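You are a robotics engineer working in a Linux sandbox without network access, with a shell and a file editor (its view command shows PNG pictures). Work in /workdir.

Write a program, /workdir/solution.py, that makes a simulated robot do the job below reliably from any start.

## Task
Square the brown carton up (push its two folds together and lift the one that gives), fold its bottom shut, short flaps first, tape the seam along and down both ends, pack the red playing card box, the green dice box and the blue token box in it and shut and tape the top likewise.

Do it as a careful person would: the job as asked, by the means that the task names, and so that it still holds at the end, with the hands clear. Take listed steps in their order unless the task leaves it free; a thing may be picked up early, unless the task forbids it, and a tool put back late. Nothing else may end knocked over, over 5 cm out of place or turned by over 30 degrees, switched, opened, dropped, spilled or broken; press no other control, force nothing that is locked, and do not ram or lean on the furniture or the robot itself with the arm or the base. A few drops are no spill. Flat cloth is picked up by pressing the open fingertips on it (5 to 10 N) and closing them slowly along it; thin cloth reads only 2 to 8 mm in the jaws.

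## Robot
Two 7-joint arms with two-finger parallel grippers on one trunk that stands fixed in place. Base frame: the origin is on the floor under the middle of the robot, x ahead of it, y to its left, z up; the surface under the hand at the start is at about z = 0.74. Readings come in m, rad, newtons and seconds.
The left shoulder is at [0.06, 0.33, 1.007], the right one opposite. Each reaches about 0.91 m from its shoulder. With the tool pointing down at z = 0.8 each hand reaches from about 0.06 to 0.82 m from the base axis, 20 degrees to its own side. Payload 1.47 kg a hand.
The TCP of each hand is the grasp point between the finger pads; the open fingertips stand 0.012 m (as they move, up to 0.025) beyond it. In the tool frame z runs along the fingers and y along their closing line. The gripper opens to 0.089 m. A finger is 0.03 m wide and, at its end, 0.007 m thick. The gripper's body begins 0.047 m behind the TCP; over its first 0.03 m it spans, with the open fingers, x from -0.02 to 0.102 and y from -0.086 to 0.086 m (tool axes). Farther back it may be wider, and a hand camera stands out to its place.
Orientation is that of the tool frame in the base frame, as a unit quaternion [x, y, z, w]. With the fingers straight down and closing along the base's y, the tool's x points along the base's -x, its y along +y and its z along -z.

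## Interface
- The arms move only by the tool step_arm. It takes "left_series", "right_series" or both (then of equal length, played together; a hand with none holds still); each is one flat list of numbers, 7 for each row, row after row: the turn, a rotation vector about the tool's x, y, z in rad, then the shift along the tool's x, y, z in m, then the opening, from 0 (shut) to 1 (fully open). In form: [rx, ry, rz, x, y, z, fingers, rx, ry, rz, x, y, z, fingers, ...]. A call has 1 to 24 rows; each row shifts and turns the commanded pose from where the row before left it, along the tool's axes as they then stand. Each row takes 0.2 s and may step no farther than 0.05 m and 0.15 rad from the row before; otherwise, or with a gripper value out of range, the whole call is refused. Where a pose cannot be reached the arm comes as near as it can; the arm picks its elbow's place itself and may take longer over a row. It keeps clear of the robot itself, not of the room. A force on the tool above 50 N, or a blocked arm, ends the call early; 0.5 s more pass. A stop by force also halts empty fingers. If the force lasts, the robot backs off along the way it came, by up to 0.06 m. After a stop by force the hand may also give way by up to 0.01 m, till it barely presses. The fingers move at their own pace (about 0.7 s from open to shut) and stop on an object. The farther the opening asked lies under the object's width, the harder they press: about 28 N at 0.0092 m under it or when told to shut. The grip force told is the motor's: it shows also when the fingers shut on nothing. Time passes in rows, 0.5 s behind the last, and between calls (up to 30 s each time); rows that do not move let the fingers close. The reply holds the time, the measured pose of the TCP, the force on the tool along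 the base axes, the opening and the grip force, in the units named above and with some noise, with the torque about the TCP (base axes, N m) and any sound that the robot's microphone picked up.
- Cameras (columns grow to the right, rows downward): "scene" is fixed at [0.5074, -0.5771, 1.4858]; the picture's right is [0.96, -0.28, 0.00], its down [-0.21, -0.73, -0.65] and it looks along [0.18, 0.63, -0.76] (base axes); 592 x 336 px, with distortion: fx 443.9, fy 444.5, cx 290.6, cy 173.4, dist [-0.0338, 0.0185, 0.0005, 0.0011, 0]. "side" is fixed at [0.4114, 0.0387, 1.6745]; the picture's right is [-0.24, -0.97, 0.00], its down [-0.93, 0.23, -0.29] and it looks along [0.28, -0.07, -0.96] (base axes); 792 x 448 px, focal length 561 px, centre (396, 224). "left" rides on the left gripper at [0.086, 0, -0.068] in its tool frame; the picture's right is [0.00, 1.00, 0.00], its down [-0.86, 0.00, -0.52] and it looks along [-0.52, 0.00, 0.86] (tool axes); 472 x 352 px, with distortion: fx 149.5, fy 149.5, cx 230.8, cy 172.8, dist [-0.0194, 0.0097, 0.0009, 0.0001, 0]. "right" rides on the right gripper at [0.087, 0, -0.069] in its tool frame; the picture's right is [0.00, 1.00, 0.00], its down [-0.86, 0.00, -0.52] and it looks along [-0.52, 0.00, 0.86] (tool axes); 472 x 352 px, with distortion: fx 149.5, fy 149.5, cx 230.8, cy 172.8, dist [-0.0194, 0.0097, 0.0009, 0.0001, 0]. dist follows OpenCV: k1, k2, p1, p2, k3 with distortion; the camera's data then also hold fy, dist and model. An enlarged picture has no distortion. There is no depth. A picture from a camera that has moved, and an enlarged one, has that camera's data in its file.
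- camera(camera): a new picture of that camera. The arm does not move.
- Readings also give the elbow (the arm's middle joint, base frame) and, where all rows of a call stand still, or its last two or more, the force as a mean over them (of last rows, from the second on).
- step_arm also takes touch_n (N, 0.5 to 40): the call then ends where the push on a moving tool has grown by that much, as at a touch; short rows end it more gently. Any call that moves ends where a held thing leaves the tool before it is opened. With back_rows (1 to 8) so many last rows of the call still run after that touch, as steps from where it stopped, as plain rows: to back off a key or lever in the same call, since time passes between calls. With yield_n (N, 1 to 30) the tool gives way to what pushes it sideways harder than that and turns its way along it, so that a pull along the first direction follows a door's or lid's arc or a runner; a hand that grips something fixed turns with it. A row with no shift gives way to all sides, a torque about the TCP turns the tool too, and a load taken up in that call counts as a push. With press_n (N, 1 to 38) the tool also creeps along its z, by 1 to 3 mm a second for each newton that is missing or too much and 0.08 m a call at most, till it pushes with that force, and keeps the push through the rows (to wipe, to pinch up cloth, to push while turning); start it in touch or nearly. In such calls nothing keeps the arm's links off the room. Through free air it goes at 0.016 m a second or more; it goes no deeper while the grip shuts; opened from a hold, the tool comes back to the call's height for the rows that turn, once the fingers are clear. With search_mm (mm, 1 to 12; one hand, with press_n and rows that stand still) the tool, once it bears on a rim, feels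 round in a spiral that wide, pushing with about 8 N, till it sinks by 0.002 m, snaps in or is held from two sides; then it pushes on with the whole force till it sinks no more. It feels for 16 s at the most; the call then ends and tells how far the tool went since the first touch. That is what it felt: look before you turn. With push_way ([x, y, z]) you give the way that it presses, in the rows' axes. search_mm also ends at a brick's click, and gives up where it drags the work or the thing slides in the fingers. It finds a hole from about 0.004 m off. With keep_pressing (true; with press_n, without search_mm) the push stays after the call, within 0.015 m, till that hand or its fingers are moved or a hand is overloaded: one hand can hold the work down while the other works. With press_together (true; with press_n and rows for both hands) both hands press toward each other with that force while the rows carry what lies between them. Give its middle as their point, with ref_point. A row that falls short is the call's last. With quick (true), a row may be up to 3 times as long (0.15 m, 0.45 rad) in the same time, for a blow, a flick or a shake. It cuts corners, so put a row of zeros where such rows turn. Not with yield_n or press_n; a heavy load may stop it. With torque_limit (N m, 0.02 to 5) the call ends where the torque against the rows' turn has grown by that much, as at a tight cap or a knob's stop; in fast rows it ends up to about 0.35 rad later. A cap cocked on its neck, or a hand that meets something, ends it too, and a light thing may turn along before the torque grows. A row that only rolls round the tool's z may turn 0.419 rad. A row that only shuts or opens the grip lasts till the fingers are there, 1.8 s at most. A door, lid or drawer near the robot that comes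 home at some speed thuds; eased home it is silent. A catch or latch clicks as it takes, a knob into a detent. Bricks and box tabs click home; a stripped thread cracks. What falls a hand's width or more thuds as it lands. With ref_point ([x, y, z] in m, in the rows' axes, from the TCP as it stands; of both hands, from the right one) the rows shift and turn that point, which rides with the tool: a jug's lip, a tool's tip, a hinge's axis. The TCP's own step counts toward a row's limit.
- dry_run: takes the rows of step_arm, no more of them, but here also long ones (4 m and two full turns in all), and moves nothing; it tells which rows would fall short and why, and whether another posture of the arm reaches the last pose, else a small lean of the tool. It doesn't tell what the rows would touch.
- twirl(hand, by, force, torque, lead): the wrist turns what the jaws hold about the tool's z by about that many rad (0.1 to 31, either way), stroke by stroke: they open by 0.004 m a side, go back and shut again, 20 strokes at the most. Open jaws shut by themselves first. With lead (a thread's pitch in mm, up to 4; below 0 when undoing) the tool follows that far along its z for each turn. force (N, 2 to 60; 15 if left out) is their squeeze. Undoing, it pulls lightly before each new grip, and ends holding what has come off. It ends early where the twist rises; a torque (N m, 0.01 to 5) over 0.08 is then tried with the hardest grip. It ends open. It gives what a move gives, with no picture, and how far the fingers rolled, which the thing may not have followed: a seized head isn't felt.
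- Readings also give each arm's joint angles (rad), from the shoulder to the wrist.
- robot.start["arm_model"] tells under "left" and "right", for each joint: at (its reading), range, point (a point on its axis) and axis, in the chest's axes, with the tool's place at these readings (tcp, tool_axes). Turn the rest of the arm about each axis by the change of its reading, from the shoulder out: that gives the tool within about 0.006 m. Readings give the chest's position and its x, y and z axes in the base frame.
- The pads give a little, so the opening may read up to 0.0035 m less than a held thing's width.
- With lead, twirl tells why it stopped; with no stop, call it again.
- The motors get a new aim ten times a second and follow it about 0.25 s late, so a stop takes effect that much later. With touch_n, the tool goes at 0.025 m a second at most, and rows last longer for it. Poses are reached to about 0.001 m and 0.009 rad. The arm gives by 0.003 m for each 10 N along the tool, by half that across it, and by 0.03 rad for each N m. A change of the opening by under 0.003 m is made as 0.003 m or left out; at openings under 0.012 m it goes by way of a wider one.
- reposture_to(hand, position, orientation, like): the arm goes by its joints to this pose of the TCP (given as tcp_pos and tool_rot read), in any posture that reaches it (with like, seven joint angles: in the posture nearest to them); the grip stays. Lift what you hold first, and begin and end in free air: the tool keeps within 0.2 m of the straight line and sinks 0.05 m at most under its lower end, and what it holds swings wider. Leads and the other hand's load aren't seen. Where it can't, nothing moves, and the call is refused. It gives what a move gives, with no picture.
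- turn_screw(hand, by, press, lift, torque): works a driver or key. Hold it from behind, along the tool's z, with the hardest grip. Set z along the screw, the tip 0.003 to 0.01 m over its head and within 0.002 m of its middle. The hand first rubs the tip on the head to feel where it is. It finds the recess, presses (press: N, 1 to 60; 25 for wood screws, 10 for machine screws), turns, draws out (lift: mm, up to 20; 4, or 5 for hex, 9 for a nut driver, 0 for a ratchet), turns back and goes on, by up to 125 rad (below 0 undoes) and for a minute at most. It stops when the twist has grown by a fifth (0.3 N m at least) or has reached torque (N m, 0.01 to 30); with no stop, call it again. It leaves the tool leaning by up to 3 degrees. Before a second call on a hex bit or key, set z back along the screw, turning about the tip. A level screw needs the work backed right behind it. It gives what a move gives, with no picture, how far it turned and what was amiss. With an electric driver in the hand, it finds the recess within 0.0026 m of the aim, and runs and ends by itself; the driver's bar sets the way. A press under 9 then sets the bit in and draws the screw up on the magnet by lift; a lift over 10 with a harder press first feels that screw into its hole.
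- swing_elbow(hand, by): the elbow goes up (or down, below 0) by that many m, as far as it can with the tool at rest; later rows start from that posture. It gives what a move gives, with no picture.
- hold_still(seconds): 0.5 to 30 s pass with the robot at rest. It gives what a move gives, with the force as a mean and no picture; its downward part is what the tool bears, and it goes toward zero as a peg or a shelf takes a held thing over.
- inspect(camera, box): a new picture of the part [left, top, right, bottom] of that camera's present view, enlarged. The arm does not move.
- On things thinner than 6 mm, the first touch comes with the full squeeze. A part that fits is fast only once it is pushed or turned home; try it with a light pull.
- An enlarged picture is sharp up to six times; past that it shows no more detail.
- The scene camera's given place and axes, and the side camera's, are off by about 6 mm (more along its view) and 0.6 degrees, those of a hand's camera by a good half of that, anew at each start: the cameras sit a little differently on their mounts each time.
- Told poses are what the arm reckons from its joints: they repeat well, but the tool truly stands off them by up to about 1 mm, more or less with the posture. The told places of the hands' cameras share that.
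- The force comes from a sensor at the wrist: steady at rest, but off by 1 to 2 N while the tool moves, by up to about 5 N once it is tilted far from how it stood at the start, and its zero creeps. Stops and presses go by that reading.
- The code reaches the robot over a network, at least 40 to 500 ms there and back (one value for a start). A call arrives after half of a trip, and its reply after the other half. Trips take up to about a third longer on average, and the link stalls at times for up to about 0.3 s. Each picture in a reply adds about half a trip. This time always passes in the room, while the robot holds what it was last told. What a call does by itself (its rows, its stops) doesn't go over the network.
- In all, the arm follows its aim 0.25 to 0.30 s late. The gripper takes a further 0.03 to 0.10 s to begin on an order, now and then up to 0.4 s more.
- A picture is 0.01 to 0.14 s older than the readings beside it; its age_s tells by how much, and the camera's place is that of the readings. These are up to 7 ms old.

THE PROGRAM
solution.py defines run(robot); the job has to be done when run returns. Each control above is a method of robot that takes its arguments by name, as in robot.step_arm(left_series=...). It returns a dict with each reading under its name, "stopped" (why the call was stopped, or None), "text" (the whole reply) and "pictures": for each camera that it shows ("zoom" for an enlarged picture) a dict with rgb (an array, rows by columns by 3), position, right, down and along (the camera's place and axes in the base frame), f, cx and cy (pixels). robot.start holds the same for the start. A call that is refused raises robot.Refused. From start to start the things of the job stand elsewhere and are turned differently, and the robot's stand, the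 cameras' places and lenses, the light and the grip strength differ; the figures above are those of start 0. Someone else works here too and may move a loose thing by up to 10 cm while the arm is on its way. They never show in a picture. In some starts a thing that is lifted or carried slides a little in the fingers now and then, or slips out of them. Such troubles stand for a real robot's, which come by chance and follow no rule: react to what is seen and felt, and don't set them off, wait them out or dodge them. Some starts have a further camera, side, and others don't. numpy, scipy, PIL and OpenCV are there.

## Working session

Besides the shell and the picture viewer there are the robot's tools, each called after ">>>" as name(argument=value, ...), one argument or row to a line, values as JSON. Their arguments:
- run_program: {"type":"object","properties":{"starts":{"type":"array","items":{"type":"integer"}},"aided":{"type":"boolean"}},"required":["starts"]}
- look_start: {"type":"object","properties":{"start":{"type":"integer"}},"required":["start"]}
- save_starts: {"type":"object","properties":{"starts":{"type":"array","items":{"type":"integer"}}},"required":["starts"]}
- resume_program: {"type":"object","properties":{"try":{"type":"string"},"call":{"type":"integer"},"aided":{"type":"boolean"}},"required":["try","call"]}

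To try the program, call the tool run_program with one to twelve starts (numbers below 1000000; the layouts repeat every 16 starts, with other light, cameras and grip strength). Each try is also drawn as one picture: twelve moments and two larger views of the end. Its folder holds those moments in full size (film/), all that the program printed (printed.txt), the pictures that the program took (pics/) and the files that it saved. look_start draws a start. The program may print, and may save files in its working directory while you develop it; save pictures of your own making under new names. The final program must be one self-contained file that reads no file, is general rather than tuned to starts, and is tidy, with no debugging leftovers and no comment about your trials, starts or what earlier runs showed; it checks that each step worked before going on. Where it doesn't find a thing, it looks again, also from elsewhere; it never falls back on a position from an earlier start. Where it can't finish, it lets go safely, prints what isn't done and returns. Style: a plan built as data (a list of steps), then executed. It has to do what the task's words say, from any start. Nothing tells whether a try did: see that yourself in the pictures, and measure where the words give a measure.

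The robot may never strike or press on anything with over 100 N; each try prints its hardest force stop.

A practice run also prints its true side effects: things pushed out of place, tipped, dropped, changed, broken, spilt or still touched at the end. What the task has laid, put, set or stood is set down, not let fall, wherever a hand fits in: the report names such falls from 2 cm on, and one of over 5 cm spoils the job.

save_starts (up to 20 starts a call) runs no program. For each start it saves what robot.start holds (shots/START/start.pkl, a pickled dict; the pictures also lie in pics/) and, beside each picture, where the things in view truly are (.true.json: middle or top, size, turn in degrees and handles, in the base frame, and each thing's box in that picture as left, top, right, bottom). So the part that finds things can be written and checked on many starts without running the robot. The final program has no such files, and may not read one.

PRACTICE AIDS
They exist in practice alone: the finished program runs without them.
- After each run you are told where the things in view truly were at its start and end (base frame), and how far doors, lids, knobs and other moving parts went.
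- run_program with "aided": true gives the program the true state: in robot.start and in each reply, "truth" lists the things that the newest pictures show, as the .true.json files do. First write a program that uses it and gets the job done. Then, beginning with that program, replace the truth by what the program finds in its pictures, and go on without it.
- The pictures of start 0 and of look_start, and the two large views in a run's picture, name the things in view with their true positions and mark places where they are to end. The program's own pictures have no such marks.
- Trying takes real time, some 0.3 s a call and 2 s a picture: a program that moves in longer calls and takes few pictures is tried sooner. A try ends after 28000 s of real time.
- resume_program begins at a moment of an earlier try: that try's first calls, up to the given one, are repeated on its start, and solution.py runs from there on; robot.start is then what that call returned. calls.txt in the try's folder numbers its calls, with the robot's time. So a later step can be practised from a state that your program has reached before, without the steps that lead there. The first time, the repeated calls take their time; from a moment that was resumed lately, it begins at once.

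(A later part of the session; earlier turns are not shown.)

View /workdir/m.png

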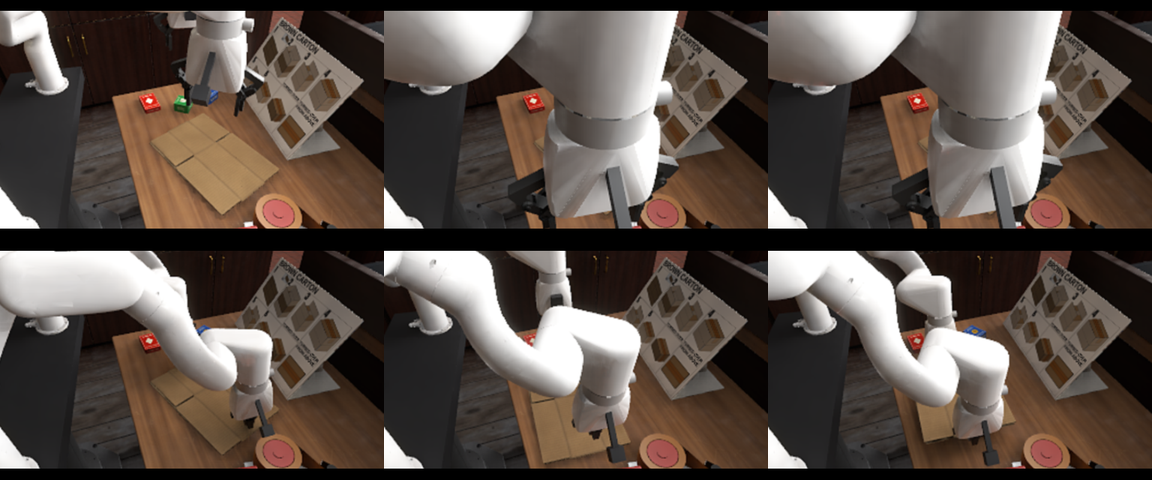

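```bash
cd /workdir; ls; ls src dev; wc -l src/*; cat dev/build.py; cat dev/harness.py
```

```text
dev
m.png
m_scene0.png
m_scene1.png
m_side0.png
m_side1.png
m_side2.png
m_side3.png
pics
runs
shots
solution.py
src
start0
dev:
__pycache__
all.sh
brief.py
build.py
cal.pkl
ed.py
fake.py
gunmap.py
harness.py
kin.py
layouts.pkl
layouts.py
lib.py
mont.py
off.py
plot.py
sk.py
src_ctx7_start
st
strip.py
t2.py
t3.py
t4.py
t5.py
t_tape.py
truth.py
vis.py
why.py
x_a.py
x_survey.py

src:
a_base.py
b_shapes.py
c_sight.py
d_survey.py
e_rig.py
f_paths.py
g_bench.py
h_room.py
i_flat.py
j_fold.py
k_tape.py
l_pack.py
z_plan.py
  287 src/a_base.py
  128 src/b_shapes.py
  209 src/c_sight.py
   75 src/d_survey.py
  188 src/e_rig.py
  131 src/f_paths.py
  164 src/g_bench.py
   90 src/h_room.py
   99 src/i_flat.py
   86 src/j_fold.py
  134 src/k_tape.py
  143 src/l_pack.py
   91 src/z_plan.py
 1825 total
"""usage: build.py [final] | [scratch.py] [key=value ...]   -> /workdir/solution.py"""
import sys,glob
src=''.join(open(f).read() for f in sorted(glob.glob('/workdir/src/*.py')))
args=sys.argv[1:]
if args!=['final']:
    cfg=dict(a.split('=',1) for a in args if '=' in a)
    src+='\n\nCFG=%r\n'%cfg+open('/workdir/dev/harness.py').read()
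    for a in args:
        if '=' not in a: src+='\n'+open('/workdir/dev/'+a).read()
open('/workdir/solution.py','w').write(src); compile(src,'solution.py','exec')
import pickle, os, sys, time, glob, traceback
np.set_printoptions(precision=4, suppress=True, linewidth=170)
TRUTH={}; SEEN={}; COUNT=[0]; VIEWS=[]; BENCH=[None]; LOG=open('log.txt','w'); BRIEF=[]
def log(*a): print(COUNT[0],*a,file=LOG); LOG.flush()
def _note(r):
    for t in r.get('truth') or []:
        k=t['name'].replace('brown carton ',''); TRUTH[k]=t; SEEN[k]=COUNT[0]
_call=Rig.call
def _where():
    fs=[f for f in traceback.extract_stack() if f.name not in('_where','_call2','play','move','call','<module>','shift','grip','run','perform','<lambda>','<listcomp>','_picture2','picture','wrapped') and f.filename==_call.__code__.co_filename]
    return '>'.join(f.name for f in fs[:3])+''
def _call2(s,name,**a):
    try: r=_call(s,name,**a)
    except s.robot.Refused as e: log('REFUSED',name,str(e)[:200]); COUNT[0]+=int(CFG.get('refcount',0)); raise
    COUNT[0]+=1; _note(r)
    if name!='inspect':
        extra=[l for l in r['text'].split('\n') if not l.startswith(('t:','left_','right_','chest','left joints','right joints','stops so far'))]
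        hs=[h for h in HANDS if h+'_series' in a or a.get('hand')==h]
        log('t%.0f'%r['t'],_where(),*['%s F%s w%.1f/%.0f e%.1f sw%.0f q%s'%(h[0].upper(),np.round(s.force(h),1),1e3*s.width(h),r[h+'_grasp_force'],1e3*np.linalg.norm(s.measured(h).pos-s.aim[h].pos),s.arms[h].swivel(s.joints(h)),np.round(s.joints(h)[4:],1)) for h in hs],('TEXT '+' | '.join(extra)[:260]) if extra else '')
    return r
Rig.call=_call2
_picture=Rig.picture
def _picture2(s,hand,*a,**k):
    v=_picture(s,hand,*a,**k); v.pose=s.measured(hand); v.hand=hand; VIEWS.append(v); del VIEWS[:-8]; return v
Rig.picture=_picture2
def plain(o):
    if isinstance(o,(Pose,Place,Block,Fit,Grasp)): return ('@',type(o).__name__,[plain(x) for x in o])
    if isinstance(o,(Rig,Bench,Arm,View)): return ('@@',type(o).__name__,{k:plain(v) for k,v in o.__dict__.items() if k not in('robot','tones','unhidden','obstacles','troubles')})
    if isinstance(o,dict): return {k:plain(v) for k,v in o.items() if k not in('pictures','truth')}
    if isinstance(o,list) or type(o) is tuple and any(isinstance(x,Place) for x in o): return [plain(v) for v in o]
    return o
def rich(o):
    if isinstance(o,tuple) and len(o)==3 and isinstance(o[0],str) and o[0]=='@': return globals()[o[1]](*[rich(x) for x in o[2]])
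    if isinstance(o,tuple) and len(o)==3 and isinstance(o[0],str) and o[0]=='@@':
        x=object.__new__(globals()[o[1]]); x.__dict__.update(rich(o[2])); return x
    if isinstance(o,dict): return {k:rich(v) for k,v in o.items()}
    if isinstance(o,list): return [rich(v) for v in o]
    return o
def fresh(n=2): return {k:t for k,t in TRUTH.items() if SEEN[k]>COUNT[0]-n}
def keep(tag,views,**more):
    b=BENCH[0]
    pickle.dump(plain(dict(tag=tag,views=list(views),truth=fresh(len(views)),T=fresh(len(views)),bench={k:v for k,v in b.__dict__.items() if k!='rig'},**more)),open('shot_%04d_%s.pkl'%(COUNT[0],tag),'wb'))
exec(open('/workdir/dev/truth.py').read())
_fit=Bench.fit_carton
def _fit2(s,views,reach,turn,choices):
    t=time.process_time(); f=_fit(s,views,reach,turn,choices); keep('carton',views,args=[reach,turn,choices],fit=f)
    log('FIT',s.stance,'n%d'%len(views),'at',np.round(f.place,3),'sup %.2f'%f.support,dict(zip(choices,np.round(f.angles).astype(int).tolist())),carton_error(fresh(len(views)),s,f),'%.1fs'%(time.process_time()-t)); return f
Bench.fit_carton=_fit2
_sight=Bench.sight
def _sight2(s,name,*a,**k):
    r=_sight(s,name,*a,**k); keep(name,VIEWS[-1:]); T=fresh(1).get(NAMES[name])
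    log('SIGHT',name,r,np.round(s.places[name],3),'err',err(s.places[name],Place(*T['centre'][:2],T['yaw']),360 if name=='gun' else 180) if T else '?'); return r
Bench.sight=_sight2
def _sig(r): return np.r_[r['t']/100,r['left_tcp_pos'],r['right_tcp_pos']]
def run(robot):
    first=0; t0=time.time()
    if robot.start['t']>0.5:
        fs=glob.glob('/workdir/dev/st/*.st'); f=min(fs,key=lambda f:(round(np.linalg.norm(np.array(os.path.basename(f)[:-3].split('_'),float)-_sig(robot.start)),3),-os.path.getmtime(f)))
        bench,first,COUNT[0],tr=pickle.load(open(f,'rb')); bench=rich(bench); bench.rig.robot=robot; bench.rig.troubles=(Failure,robot.Refused); bench.packed=bench.packed if isinstance(bench.packed,dict) else {c:SEATS[c][1] for c in bench.packed}; bench.rig.reading.update(robot.start); TRUTH.update(tr); SEEN.update(dict.fromkeys(tr,-9))
        log('resumed',os.path.basename(f),_sig(robot.start))
        for o,n in((bench,Bench(bench.rig)),):
            for k,v in n.__dict__.items(): o.__dict__.setdefault(k,v)
        bench.rig.obstacles=partial(bench.blocks,'carton','leaflet')
    else: bench=Bench(Rig(robot))
    BENCH[0]=bench; _note(robot.start)
    globals()['ATTEMPTS']=int(CFG.get('tries',ATTEMPTS))
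    try:
        for i in range(first,len(PLAN)+1):
            pickle.dump((plain(bench),i,COUNT[0],TRUTH),open('/workdir/dev/st/'+'_'.join('%.4f'%x for x in _sig(bench.rig.reading))+'.st','wb'))
            BRIEF.append('%d@%d'%(i,COUNT[0]))
            if i>=int(CFG.get('stop',len(PLAN))): break
            log('=====',i,PLAN[i].title)
            if not perform(bench,PLAN[i]): print('GAVE UP',i,PLAN[i].title); break
        if 'after' in globals(): after(bench)
    except Exception: print('CRASH',repr(sys.exc_info()[1])[:200],*['%s:%d'%(f.name,f.lineno) for f in traceback.extract_tb(sys.exc_info()[2])])
    print(' '.join(BRIEF),'t %.0f real %.0f'%(bench.rig.reading['t'],time.time()-t0))
_inhand=Bench.in_hand
def _inhand2(s,hand,grasped):
    name=s.rig.holding[hand]; r=None
    try: r=_inhand(s,hand,grasped); return r
    finally:
        p=s.rig.measured(hand); keep('held'+name,VIEWS[-1:],grasped=grasped); T=fresh(1).get(NAMES[name])
        if r is not None:
            c=p.pos+p.rot@(r.pos+r.rot@((GUN_MIDDLE if name=='gun' else BOXES[name][2]/2)*Z))
            log('HELD',name,'slip',np.round(1e3*(grasped.rot@r.pos+grasped.pos-TABLE*Z),1),np.round(np.degrees(turn_vector(grasped.rot@r.rot)),1),'err',np.round(1e3*(c-T['centre']),1) if T else '?')
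Bench.in_hand=_inhand2

_cg=choose_grasp
def choose_grasp(b,c):
    r=_cg(b,c); log('GRASP',c,'%.1f'%r[0],r[1] and '%s way %d tilt %d off %.3f in %d'%r[1]); return r

_letgo=let_go
def let_go(b):
    log('TROUBLE',repr(sys.exc_info()[1]),'<'.join('%s:%d'%(f.name,f.lineno) for f in traceback.extract_tb(sys.exc_info()[2])[:0:-1])); _letgo(b)
_ct=check_tape
def check_tape(b):
    try: _ct(b)
    finally: keep('tape',VIEWS[-2:])
```

```bash
cd /workdir; cat src/z_plan.py; cat dev/brief.py
```

```text
# ---------------------------------------------------------------------------- the plan

def look_over(bench):
    bench.view_carton()
    check_tape(bench)
    bench.rig.rise(FREE_AIR)


class Step(NamedTuple):
    title: str
    action: object
    arguments: tuple = ()


PLAN = [
    Step("find the carton", find_carton),
    Step("find the tape gun, the boxes and the free room", find_the_rest),
    Step("clear a place to work", clear_work_place),
    Step("slide the carton clear", make_room),
    Step("square the carton", square),
    Step("stand it bottom up", roll, ("on flaps",)),
    Step("fold the bottom's short flaps", fold_short_flaps),
    Step("fold the bottom's long flaps", fold_long_flaps),
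    Step("take the tape gun", take_gun),
    Step("tape the bottom", tape),
    Step("put the gun back", return_gun),
    Step("lay the carton on its side", roll, ("lying",)),
    Step("stand it upright", roll, ("upright",)),
    Step("spread the top's long flaps", spread_flaps),
    Step("pack the red playing card box", pack, ("red",)),
    Step("pack the green dice box", pack, ("green",)),
    Step("pack the blue token box", pack, ("blue",)),
    Step("fold the top's short flaps", fold_short_flaps),
    Step("fold the top's long flaps", fold_long_flaps),
    Step("take the tape gun again", take_gun),
    Step("tape the top", tape),
    Step("put the gun back for good", return_gun),
    Step("look the carton over and take the hands clear", look_over),
]
ATTEMPTS = 5


def let_go(bench):
    """Takes the hands off the work: the tape gun first, while the left hand still steadies the carton."""
    rig = bench.rig
    for hands in (["right"], ["left"]) if rig.holding["right"] == "gun" else (HANDS,):
        with suppress(*rig.troubles):
            rig.back_off(hands)


def empty_hands(bench):
    for name in filter(None, list(bench.rig.holding.values())):
        if name == "gun":
            return_gun(bench)
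        else:
            return_box(bench, name)


def restore(bench):
    """Brings the standing carton back to the work place if it has got far from it."""
    if bench.stance != "lying":
        goal = work_place(bench)
        if bench.carton.distance(goal) > 0.04 or abs(bench.carton.yaw - goal.yaw) > 12:
            empty_hands(bench)
            roll(bench, bench.stance)


def perform(bench, step):
    """Tries a step a few times, each time from what is then to be seen. True if it worked."""
    for bench.attempt in range(ATTEMPTS):
        try:
            if bench.attempt % 2:
                restore(bench)
            step.action(bench, *step.arguments)
            return True
        except bench.rig.troubles as trouble:
            print(f"{step.title}: {trouble}")
            let_go(bench)
    return False


def run(robot):
    bench = Bench(Rig(robot))
    for index, step in enumerate(PLAN):
        if not perform(bench, step):
            perform(bench, Step("put down what the hands hold", empty_hands))
            print("Not done: " + "; ".join(step.title for step in PLAN[index:]))
            return
    print("The carton is packed and taped.")
"""brief.py runprefix : condensed logs"""
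import sys,glob,re,numpy as np
for d in sorted(glob.glob('/workdir/runs/%s*'%sys.argv[1])):
    L=open(d+'/log.txt').read().split('\n'); step=0; out=[]; F={}
    for l in L:
        m=re.match(r'\d+ ===== (\d+)',l)
        if m: step=int(m.group(1))
        c=l.split(' ')[0]
        if 'TROUBLE' in l or ('TEXT' in l and not re.search('TEXT heard: (rip|snap)|as much as was asked',l)): out.append('%d@%s %s'%(step,c,re.sub(r'.*(TROUBLE|TEXT) ','',l)[:150]))
        m=re.search(r'FIT .* sup (\S+) (\{.*\}) ERR (\S+) (\S+) (\S+)',l)
        if m and (float(m.group(1))<.48 or max(abs(float(x)) for x in m.group(3,4))>2.5 or abs(float(m.group(5)))>1.5): out.append('%d@%s fit %s'%(step,c,' '.join(m.groups())))
        m=re.search(r'SIGHT (\w+) (\w+) .* err (.*)',l)
        if m and (m.group(2)=='False' or m.group(3)=='?' or max(abs(float(x)) for x in m.group(3).split())>(3 if step>1 else 6)): out.append('%d@%s sight %s'%(step,c,' '.join(m.groups())))
        m=re.search(r'HELD (\w+) slip \[(.*?)\] \[(.*?)\] err \[(.*)\]',l)
        if m and (np.abs(np.array(m.group(4).split(),float)*(1,1,.5)).max()>2.5 or np.abs(np.array(m.group(3).split(),float)).max()>4): out.append('%d@%s held %s'%(step,c,' | '.join(m.groups())))
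        for f in re.findall(r'F\[(.*?)\]',l): F[step]=max(F.get(step,0),np.linalg.norm(np.array(f.split(),float)))
    print(d.split('/')[-1],'F>26:',{k:int(v) for k,v in F.items() if v>26}); print('\n'.join('  '+o for o in out[:int(sys.argv[2]) if len(sys.argv)>2 else 14]))
```

```bash
cd /workdir/dev; python build.py tries=3; ls /workdir/runs | tail -8; df -h /workdir | tail -1
```

```text
047_start9
048_start9
049_start9
050_start9
051_start0
051_start12
051_start13
051_start7
/dev/vda        252G  1.9G   80G   3% /
```

>>> run_program(
  starts=[0,7,12,13],
  aided=true,
)

```text
start 0: the program ran to its end; ended at 213 s after 108 calls; force stops 3, the hardest at 61 N; side effects: none; picture: runs/052_start0/film.png
truly, at the start (base frame, m): red playing card box middle [0.478, 0.166, 0.75], turned -72.0 degrees; brown carton inside top [0.633, -0.021, 0.813], turned -105.0 degrees; green dice box middle [0.481, 0.071, 0.758], turned -134.0 degrees; blue token box middle [0.679, 0.16, 0.756], turned -164.0 degrees; brown carton back bottom flap middle [0.557, -0.146, 0.751], turned to 0.0 degrees (shut 90.0, open 0.0); brown carton right bottom flap middle [0.553, -0.176, 0.744], turned to -0.0 degrees (shut 90.0, open 0.0); brown carton back wall middle [0.636, -0.167, 0.751], turned to 178.0 degrees (shut 90.0, open 0.0); brown carton right wall middle [0.628, -0.196, 0.744], turned to 2.0 degrees (shut 90.0, open 0.0); brown carton front bottom flap middle [0.593, -0.01, 0.742], turned to 0.0 degrees (shut 90.0, open 0.0); brown carton left bottom flap middle [0.605, 0.018, 0.748], turned to 0.0 degrees (shut 90.0, open 0.0); brown carton right top flap middle [0.703, -0.216, 0.744], turned to -0.0 degrees (shut 90.0, open 0.0);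 brown carton back top flap middle [0.714, -0.188, 0.751], turned to 0.0 degrees (shut 90.0, open 0.0); brown carton left wall middle [0.679, -0.002, 0.748], turned to 2.0 degrees (shut 90.0, open 0.0)
truly, at the end (base frame, m): brown carton middle [0.44, -0.174, 0.856], turned -92.0 degrees; red playing card box middle [0.478, 0.166, 0.75], turned -72.0 degrees; brown carton inside top [0.512, -0.177, 0.896], turned -92.0 degrees; green dice box middle [0.481, 0.071, 0.758], turned -134.0 degrees; blue token box middle [0.679, 0.16, 0.756], turned -164.0 degrees; brown carton front bottom flap middle [0.448, -0.175, 0.937], turned to 12.7 degrees (shut 90.0, open 0.0); brown carton back bottom flap middle [0.578, -0.182, 0.937], turned to 8.7 degrees (shut 90.0, open 0.0); brown carton left bottom flap middle [0.514, -0.112, 0.904], turned to 81.3 degrees (shut 90.0, open 0.0); brown carton right bottom flap middle [0.51, -0.244, 0.9], turned to 87.0 degrees (shut 90.0, open 0.0); brown carton back wall middle [0.583, -0.182, 0.856], turned to 90.8 degrees (shut 90.0, open 0.0); brown carton left wall middle [0.516, -0.076, 0.856], turned to 89.2 degrees (shut 90.0, open 0.0); brown carton right wall middle [0.508, -0.28, 0.856], turned to 89.2 degrees (shut 90.0, open 0.0); brown carton front top flap middle [0.441, -0.175, 0.775], turned to 1.4 degrees (shut 90.0, open 0.0); brown carton back top flap middle [0.584, -0.182, 0.775], turned to -0.3 degrees (shut 90.0, open 0.0); brown carton left top flap middle [0.516, -0.076, 0.779], turned to 0.0 degrees (shut 90.0, open 0.0); brown carton right top flap middle [0.508, -0.28, 0.779], turned to -0.0 degrees (shut 90.0, open 0.0)
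truly, parts that move: brown carton back bottom flap turns from 90 (shut) to 0 (open) degrees: 0 at the start, -0.2 to 22.1 on the way, 8.7 at the end; brown carton right bottom flap turns from 90 (shut) to 0 (open) degrees: -0 at the start, -0 to 166.3 on the way, 87 at the end; brown carton back wall turns from 90 (shut) to 0 (open) degrees: 178 at the start, 45 to 178 on the way, 90.8 at the end; brown carton right wall turns from 90 (shut) to 0 (open) degrees: 2 at the start, 2 to 135 on the way, 89.2 at the end; brown carton front bottom flap turns from 90 (shut) to 0 (open) degrees: 0 at the start, -0.2 to 29 on the way, 12.7 at the end; brown carton left bottom flap turns from 90 (shut) to 0 (open) degrees: 0 at the start, 0 to 156.3 on the way, 81.3 at the end; brown carton right top flap turns from 90 (shut) to 0 (open) degrees: -0 at the start, -0 to -0 on the way, -0 at the end; brown carton back top flap turns from 90 (shut) to 0 (open) degrees: 0 at the start, -1.3 to 0.1 on the way, -0.3 at the end
fold the bottom's long flaps: the arm was stopped: stopped in row 10 (left hand): the force on the tool passed its limit at 58 N (the readings are from after the stop); the commanded pose is now the measured one
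fold the bottom's long flaps: the arm was stopped: stopped in row 8 (left hand): the force on the tool passed its limit at 59 N (the readings are from after the stop); the commanded pose is now the measured one
fold the bottom's long flaps: the arm was stopped: stopped in row 8 (left hand): the force on the tool passed its limit at 61 N (the readings are from after the stop); the commanded pose is now the measured one
GAVE UP 7 fold the bottom's long flaps
0@0 1@14 2@22 3@22 4@36 5@55 6@73 7@84 t 213 real 529

start 7: the program ran to its end; ended at 453 s after 256 calls; force stops 0; side effects: prize tape gun is still touched; picture: runs/052_start7/film.png
truly, at the start (base frame, m): brown carton middle [0.555, -0.326, 0.742], turned -104.0 degrees; red playing card box middle [0.376, -0.234, 0.75], turned 163.0 degrees; brown carton inside top [0.517, -0.316, 0.813], turned -104.0 degrees; green dice box middle [0.509, -0.161, 0.758], turned 175.0 degrees; blue token box middle [0.622, -0.101, 0.756], turned -142.0 degrees; brown carton back bottom flap middle [0.441, -0.441, 0.751], turned to 0.0 degrees (shut 90.0, open 0.0); brown carton back wall middle [0.52, -0.462, 0.751], turned to 178.0 degrees (shut 90.0, open 0.0); brown carton right bottom flap middle [0.438, -0.471, 0.744], turned to -0.0 degrees (shut 90.0, open 0.0); brown carton right wall middle [0.512, -0.491, 0.744], turned to 2.0 degrees (shut 90.0, open 0.0); brown carton back top flap middle [0.599, -0.482, 0.751], turned to 0.0 degrees (shut 90.0, open 0.0); brown carton right top flap middle [0.588, -0.51, 0.744], turned to -0.0 degrees (shut 90.0, open 0.0); brown carton front bottom flap middle [0.476, -0.306, 0.742], turned to 0.0 degrees (shut 90.0, open 0.0); red tape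 gun middle [0.401, -0.65, 0.769], turned 0.0 degrees; brown carton left bottom flap middle [0.487, -0.278, 0.748], turned to 0.0 degrees (shut 90.0, open 0.0); brown carton left wall middle [0.562, -0.297, 0.748], turned to 2.0 degrees (shut 90.0, open 0.0); brown carton front top flap middle [0.634, -0.346, 0.742], turned to 0.0 degrees (shut 90.0, open 0.0)
truly, at the end (base frame, m): brown carton middle [0.383, -0.305, 0.856], turned -76.0 degrees; red playing card box middle [0.382, -0.047, 0.75], turned 174.0 degrees; brown carton inside top [0.453, -0.288, 0.896], turned -76.0 degrees; green dice box middle [0.461, -0.067, 0.758], turned 178.0 degrees; blue token box middle [0.622, -0.101, 0.756], turned -142.0 degrees; red tape gun middle [0.491, -0.542, 1.146], turned -82.0 degrees; brown carton left bottom flap middle [0.437, -0.224, 0.898], turned to 90.0 degrees (shut 90.0, open 0.0); brown carton left wall middle [0.429, -0.189, 0.856], turned to 89.8 degrees (shut 90.0, open 0.0); brown carton front bottom flap middle [0.418, -0.296, 0.902], turned to 90.3 degrees (shut 90.0, open 0.0); brown carton back bottom flap middle [0.488, -0.279, 0.902], turned to 90.3 degrees (shut 90.0, open 0.0); brown carton right bottom flap middle [0.469, -0.352, 0.898], turned to 90.0 degrees (shut 90.0, open 0.0); brown carton back wall middle [0.523, -0.271, 0.856], turned to 90.2 degrees (shut 90.0, open 0.0); brown carton left top flap middle [0.429, -0.189, 0.779], turned to -0.0 degrees (shut 90.0, open 0.0); brown carton front top flap middle [0.383, -0.305, 0.775], turned to 0.4 degrees (shut 90.0, open 0.0); brown carton right wall middle [0.478, -0.387, 0.856], turned to 89.8 degrees (shut 90.0, open 0.0); brown carton back top flap middle [0.522, -0.271, 0.775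], turned to 1.5 degrees (shut 90.0, open 0.0)
truly, parts that move: brown carton back bottom flap turns from 90 (shut) to 0 (open) degrees: 0 at the start, 0 to 90.3 on the way, 90.3 at the end; brown carton back wall turns from 90 (shut) to 0 (open) degrees: 178 at the start, 45 to 178 on the way, 90.2 at the end; brown carton right bottom flap turns from 90 (shut) to 0 (open) degrees: -0 at the start, -0 to 161.4 on the way, 90 at the end; brown carton right wall turns from 90 (shut) to 0 (open) degrees: 2 at the start, 2 to 135 on the way, 89.8 at the end; brown carton back top flap turns from 90 (shut) to 0 (open) degrees: 0 at the start, -0.3 to 5.3 on the way, 1.5 at the end; brown carton right top flap turns from 90 (shut) to 0 (open) degrees: -0 at the start, -0 to -0 on the way, -0 at the end; brown carton front bottom flap turns from 90 (shut) to 0 (open) degrees: 0 at the start, 0 to 90.4 on the way, 90.3 at the end; brown carton left bottom flap turns from 90 (shut) to 0 (open) degrees: 0 at the start, 0 to 161.5 on the way, 90 at the end
tape the bottom: a part of the seam is bare
tape the bottom: the carton is not where it was
tape the bottom: a part of the seam is bare
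GAVE UP 9 tape the bottom
0@0 1@14 2@22 3@45 4@59 5@78 6@97 7@108 8@119 9@128 t 453 real 1169

start 12: the program ran to its end; ended at 186 s after 110 calls; force stops 3, the hardest at 51 N; side effects: none; picture: runs/052_start12/film.png
truly, at the start (base frame, m): brown carton middle [0.565, -0.1, 0.742], turned -63.0 degrees; red playing card box middle [0.437, 0.129, 0.75], turned 11.0 degrees; brown carton inside top [0.53, -0.119, 0.813], turned -63.0 degrees; green dice box middle [0.557, 0.087, 0.758], turned 60.0 degrees; blue token box middle [0.654, 0.13, 0.756], turned -141.0 degrees; brown carton left bottom flap middle [0.482, -0.109, 0.748], turned to 0.0 degrees (shut 90.0, open 0.0); brown carton front bottom flap middle [0.493, -0.138, 0.742], turned to 0.0 degrees (shut 90.0, open 0.0); brown carton back bottom flap middle [0.557, -0.262, 0.751], turned to 0.0 degrees (shut 90.0, open 0.0); brown carton left wall middle [0.551, -0.074, 0.748], turned to 2.0 degrees (shut 90.0, open 0.0); brown carton right bottom flap middle [0.575, -0.287, 0.744], turned to -0.0 degrees (shut 90.0, open 0.0); brown carton left top flap middle [0.62, -0.038, 0.748], turned to 0.0 degrees (shut 90.0, open 0.0); brown carton back wall middle [0.629, -0.225, 0.751], turned to 178.0 degrees (shut 90.0, open 0.0); brown carton right wall middle [0.643, -0.252, 0.744], turned to 2.0 degrees (shut 90.0, open 0.0); brown carton front top flap middle [0.637, -0.063, 0.742], turned to 0.0 degrees (shut 90.0, open 0.0); brown carton back top flap middle [0.702, -0.187, 0.751], turned to 0.0 degrees (shut 90.0, open 0.0); brown carton right top flap middle [0.712, -0.216, 0.744], turned to -0.0 degrees (shut 90.0, open 0.0)
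truly, at the end (base frame, m): brown carton middle [0.445, -0.377, 0.743], turned -79.0 degrees; red playing card box middle [0.437, 0.129, 0.75], turned 11.0 degrees; brown carton inside top [0.406, -0.384, 0.815], turned -79.0 degrees; green dice box middle [0.538, 0.115, 0.758], turned 20.0 degrees; blue token box middle [0.654, 0.13, 0.756], turned -141.0 degrees; valve spool middle [0.562, -0.608, 0.764], turned -82.0 degrees; valve spool middle [0.569, -0.66, 0.764], turned -82.0 degrees; brown carton right wall middle [0.478, -0.544, 0.747], turned to 2.0 degrees (shut 90.0, open 0.0); brown carton back wall middle [0.472, -0.514, 0.753], turned to 178.0 degrees (shut 90.0, open 0.0); brown carton right bottom flap middle [0.402, -0.559, 0.747], turned to -0.3 degrees (shut 90.0, open 0.0); brown carton right top flap middle [0.554, -0.529, 0.747], turned to -0.1 degrees (shut 90.0, open 0.0); brown carton back bottom flap middle [0.392, -0.53, 0.753], turned to 0.3 degrees (shut 90.0, open 0.0); white washer middle [0.643, -0.597, 0.758], turned 98.0 degrees; brown carton back top flap middle [0.552, -0.498, 0.753], turned to 0.6 degrees (shut 90.0, open 0.0); white washer middle [0.651, -0.648, 0.758], turned 98.0 degrees; brown carton left wall middle [0.439, -0.348, 0.749], turned to 2.0 degrees (shut 90.0, open 0.0)
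truly, parts that move: brown carton left bottom flap turns from 90 (shut) to 0 (open) degrees: 0 at the start, -0.3 to 0.1 on the way, -0.2 at the end; brown carton front bottom flap turns from 90 (shut) to 0 (open) degrees: 0 at the start, 0 to 0.6 on the way, 0.5 at the end; brown carton back bottom flap turns from 90 (shut) to 0 (open) degrees: 0 at the start, 0 to 0.3 on the way, 0.3 at the end; brown carton left wall turns from 90 (shut) to 0 (open) degrees: 2 at the start, 2 to 2 on the way, 2 at the end; brown carton right bottom flap turns from 90 (shut) to 0 (open) degrees: -0 at the start, -0.3 to -0 on the way, -0.3 at the end; brown carton left top flap turns from 90 (shut) to 0 (open) degrees: 0 at the start, -0.5 to 0 on the way, -0.5 at the end; brown carton back wall turns from 90 (shut) to 0 (open) degrees: 178 at the start, 178 to 178 on the way, 178 at the end; brown carton right wall turns from 90 (shut) to 0 (open) degrees: 2 at the start, 2 to 2 on the way, 2 at the end
square the carton: the arm was stopped: stopped in row 6 (left hand): the force on the tool passed its limit at 50 N (the readings are from after the stop); the commanded pose is now the measured one
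square the carton: the arm was stopped: stopped in row 6 (left hand): the force on the tool passed its limit at 51 N (the readings are from after the stop); the commanded pose is now the measured one
square the carton: the arm was stopped: stopped in row 6 (left hand): the force on the tool passed its limit at 50 N (the readings are from after the stop); the commanded pose is now the measured one
GAVE UP 4 square the carton
0@0 1@14 2@22 3@22 4@48 t 186 real 510

start 13: the program ran to its end; ended at 444 s after 251 calls; force stops 0; side effects: prize tape gun is still touched; picture: runs/052_start13/film.png
truly, at the start (base frame, m): red playing card box middle [0.392, -0.042, 0.75], turned 166.0 degrees; brown carton inside top [0.502, -0.193, 0.813], turned -171.0 degrees; green dice box middle [0.515, -0.038, 0.758], turned 166.0 degrees; blue token box middle [0.654, 0.0, 0.756], turned 64.0 degrees; brown carton back top flap middle [0.384, -0.335, 0.751], turned to 0.0 degrees (shut 90.0, open 0.0); brown carton back wall middle [0.371, -0.255, 0.751], turned to 178.0 degrees (shut 90.0, open 0.0); brown carton front top flap middle [0.522, -0.312, 0.742], turned to 0.0 degrees (shut 90.0, open 0.0); red tape gun middle [0.484, -0.533, 0.769], turned 15.0 degrees; brown carton left top flap middle [0.551, -0.304, 0.748], turned to 0.0 degrees (shut 90.0, open 0.0); brown carton back bottom flap middle [0.357, -0.174, 0.751], turned to 0.0 degrees (shut 90.0, open 0.0); brown carton left wall middle [0.538, -0.227, 0.748], turned to 2.0 degrees (shut 90.0, open 0.0); brown carton front bottom flap middle [0.496, -0.152, 0.742], turned to 0.0 degrees (shut 90.0, open 0.0); brown carton left bottom flap middle [0.526, -0.151, 0.748], turned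 to 0.0 degrees (shut 90.0, open 0.0)
truly, at the end (base frame, m): brown carton middle [0.379, -0.261, 0.856], turned -72.0 degrees; red playing card box middle [0.392, -0.042, 0.75], turned 166.0 degrees; brown carton inside top [0.448, -0.239, 0.896], turned -72.0 degrees; green dice box middle [0.515, -0.038, 0.758], turned 166.0 degrees; blue token box middle [0.654, 0.0, 0.756], turned 64.0 degrees; red tape gun middle [0.536, -0.482, 1.147], turned -84.0 degrees; brown carton left bottom flap middle [0.428, -0.176, 0.898], turned to 90.0 degrees (shut 90.0, open 0.0); brown carton left wall middle [0.417, -0.142, 0.856], turned to 89.8 degrees (shut 90.0, open 0.0); brown carton front bottom flap middle [0.413, -0.25, 0.902], turned to 90.3 degrees (shut 90.0, open 0.0); brown carton back bottom flap middle [0.482, -0.228, 0.902], turned to 90.3 degrees (shut 90.0, open 0.0); brown carton right bottom flap middle [0.468, -0.302, 0.898], turned to 90.0 degrees (shut 90.0, open 0.0); brown carton back wall middle [0.516, -0.218, 0.856], turned to 90.2 degrees (shut 90.0, open 0.0); brown carton left top flap middle [0.417, -0.142, 0.779], turned to -0.0 degrees (shut 90.0, open 0.0); brown carton front top flap middle [0.379, -0.261, 0.775], turned to 0.1 degrees (shut 90.0, open 0.0); brown carton right wall middle [0.479, -0.336, 0.856], turned to 89.8 degrees (shut 90.0, open 0.0); brown carton back top flap middle [0.515, -0.218, 0.775], turned to 1.5 degrees (shut 90.0, open 0.0)
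truly, parts that move: brown carton back top flap turns from 90 (shut) to 0 (open) degrees: 0 at the start, 0 to 2.9 on the way, 1.5 at the end; brown carton back wall turns from 90 (shut) to 0 (open) degrees: 178 at the start, 45 to 178 on the way, 90.2 at the end; brown carton front top flap turns from 90 (shut) to 0 (open) degrees: 0 at the start, -0.6 to 1.6 on the way, 0.1 at the end; brown carton left top flap turns from 90 (shut) to 0 (open) degrees: 0 at the start, 0 to 0 on the way, -0 at the end; brown carton back bottom flap turns from 90 (shut) to 0 (open) degrees: 0 at the start, 0 to 90.3 on the way, 90.3 at the end; brown carton left wall turns from 90 (shut) to 0 (open) degrees: 2 at the start, 2 to 135 on the way, 89.8 at the end; brown carton front bottom flap turns from 90 (shut) to 0 (open) degrees: 0 at the start, 0 to 90.4 on the way, 90.3 at the end; brown carton left bottom flap turns from 90 (shut) to 0 (open) degrees: 0 at the start, 0 to 159.8 on the way, 90 at the end
tape the bottom: a part of the seam is bare
tape the bottom: the carton is not where it was
tape the bottom: a part of the seam is bare
GAVE UP 9 tape the bottom
0@0 1@15 2@23 3@23 4@56 5@79 6@97 7@108 8@119 9@128 t 444 real 1165
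```

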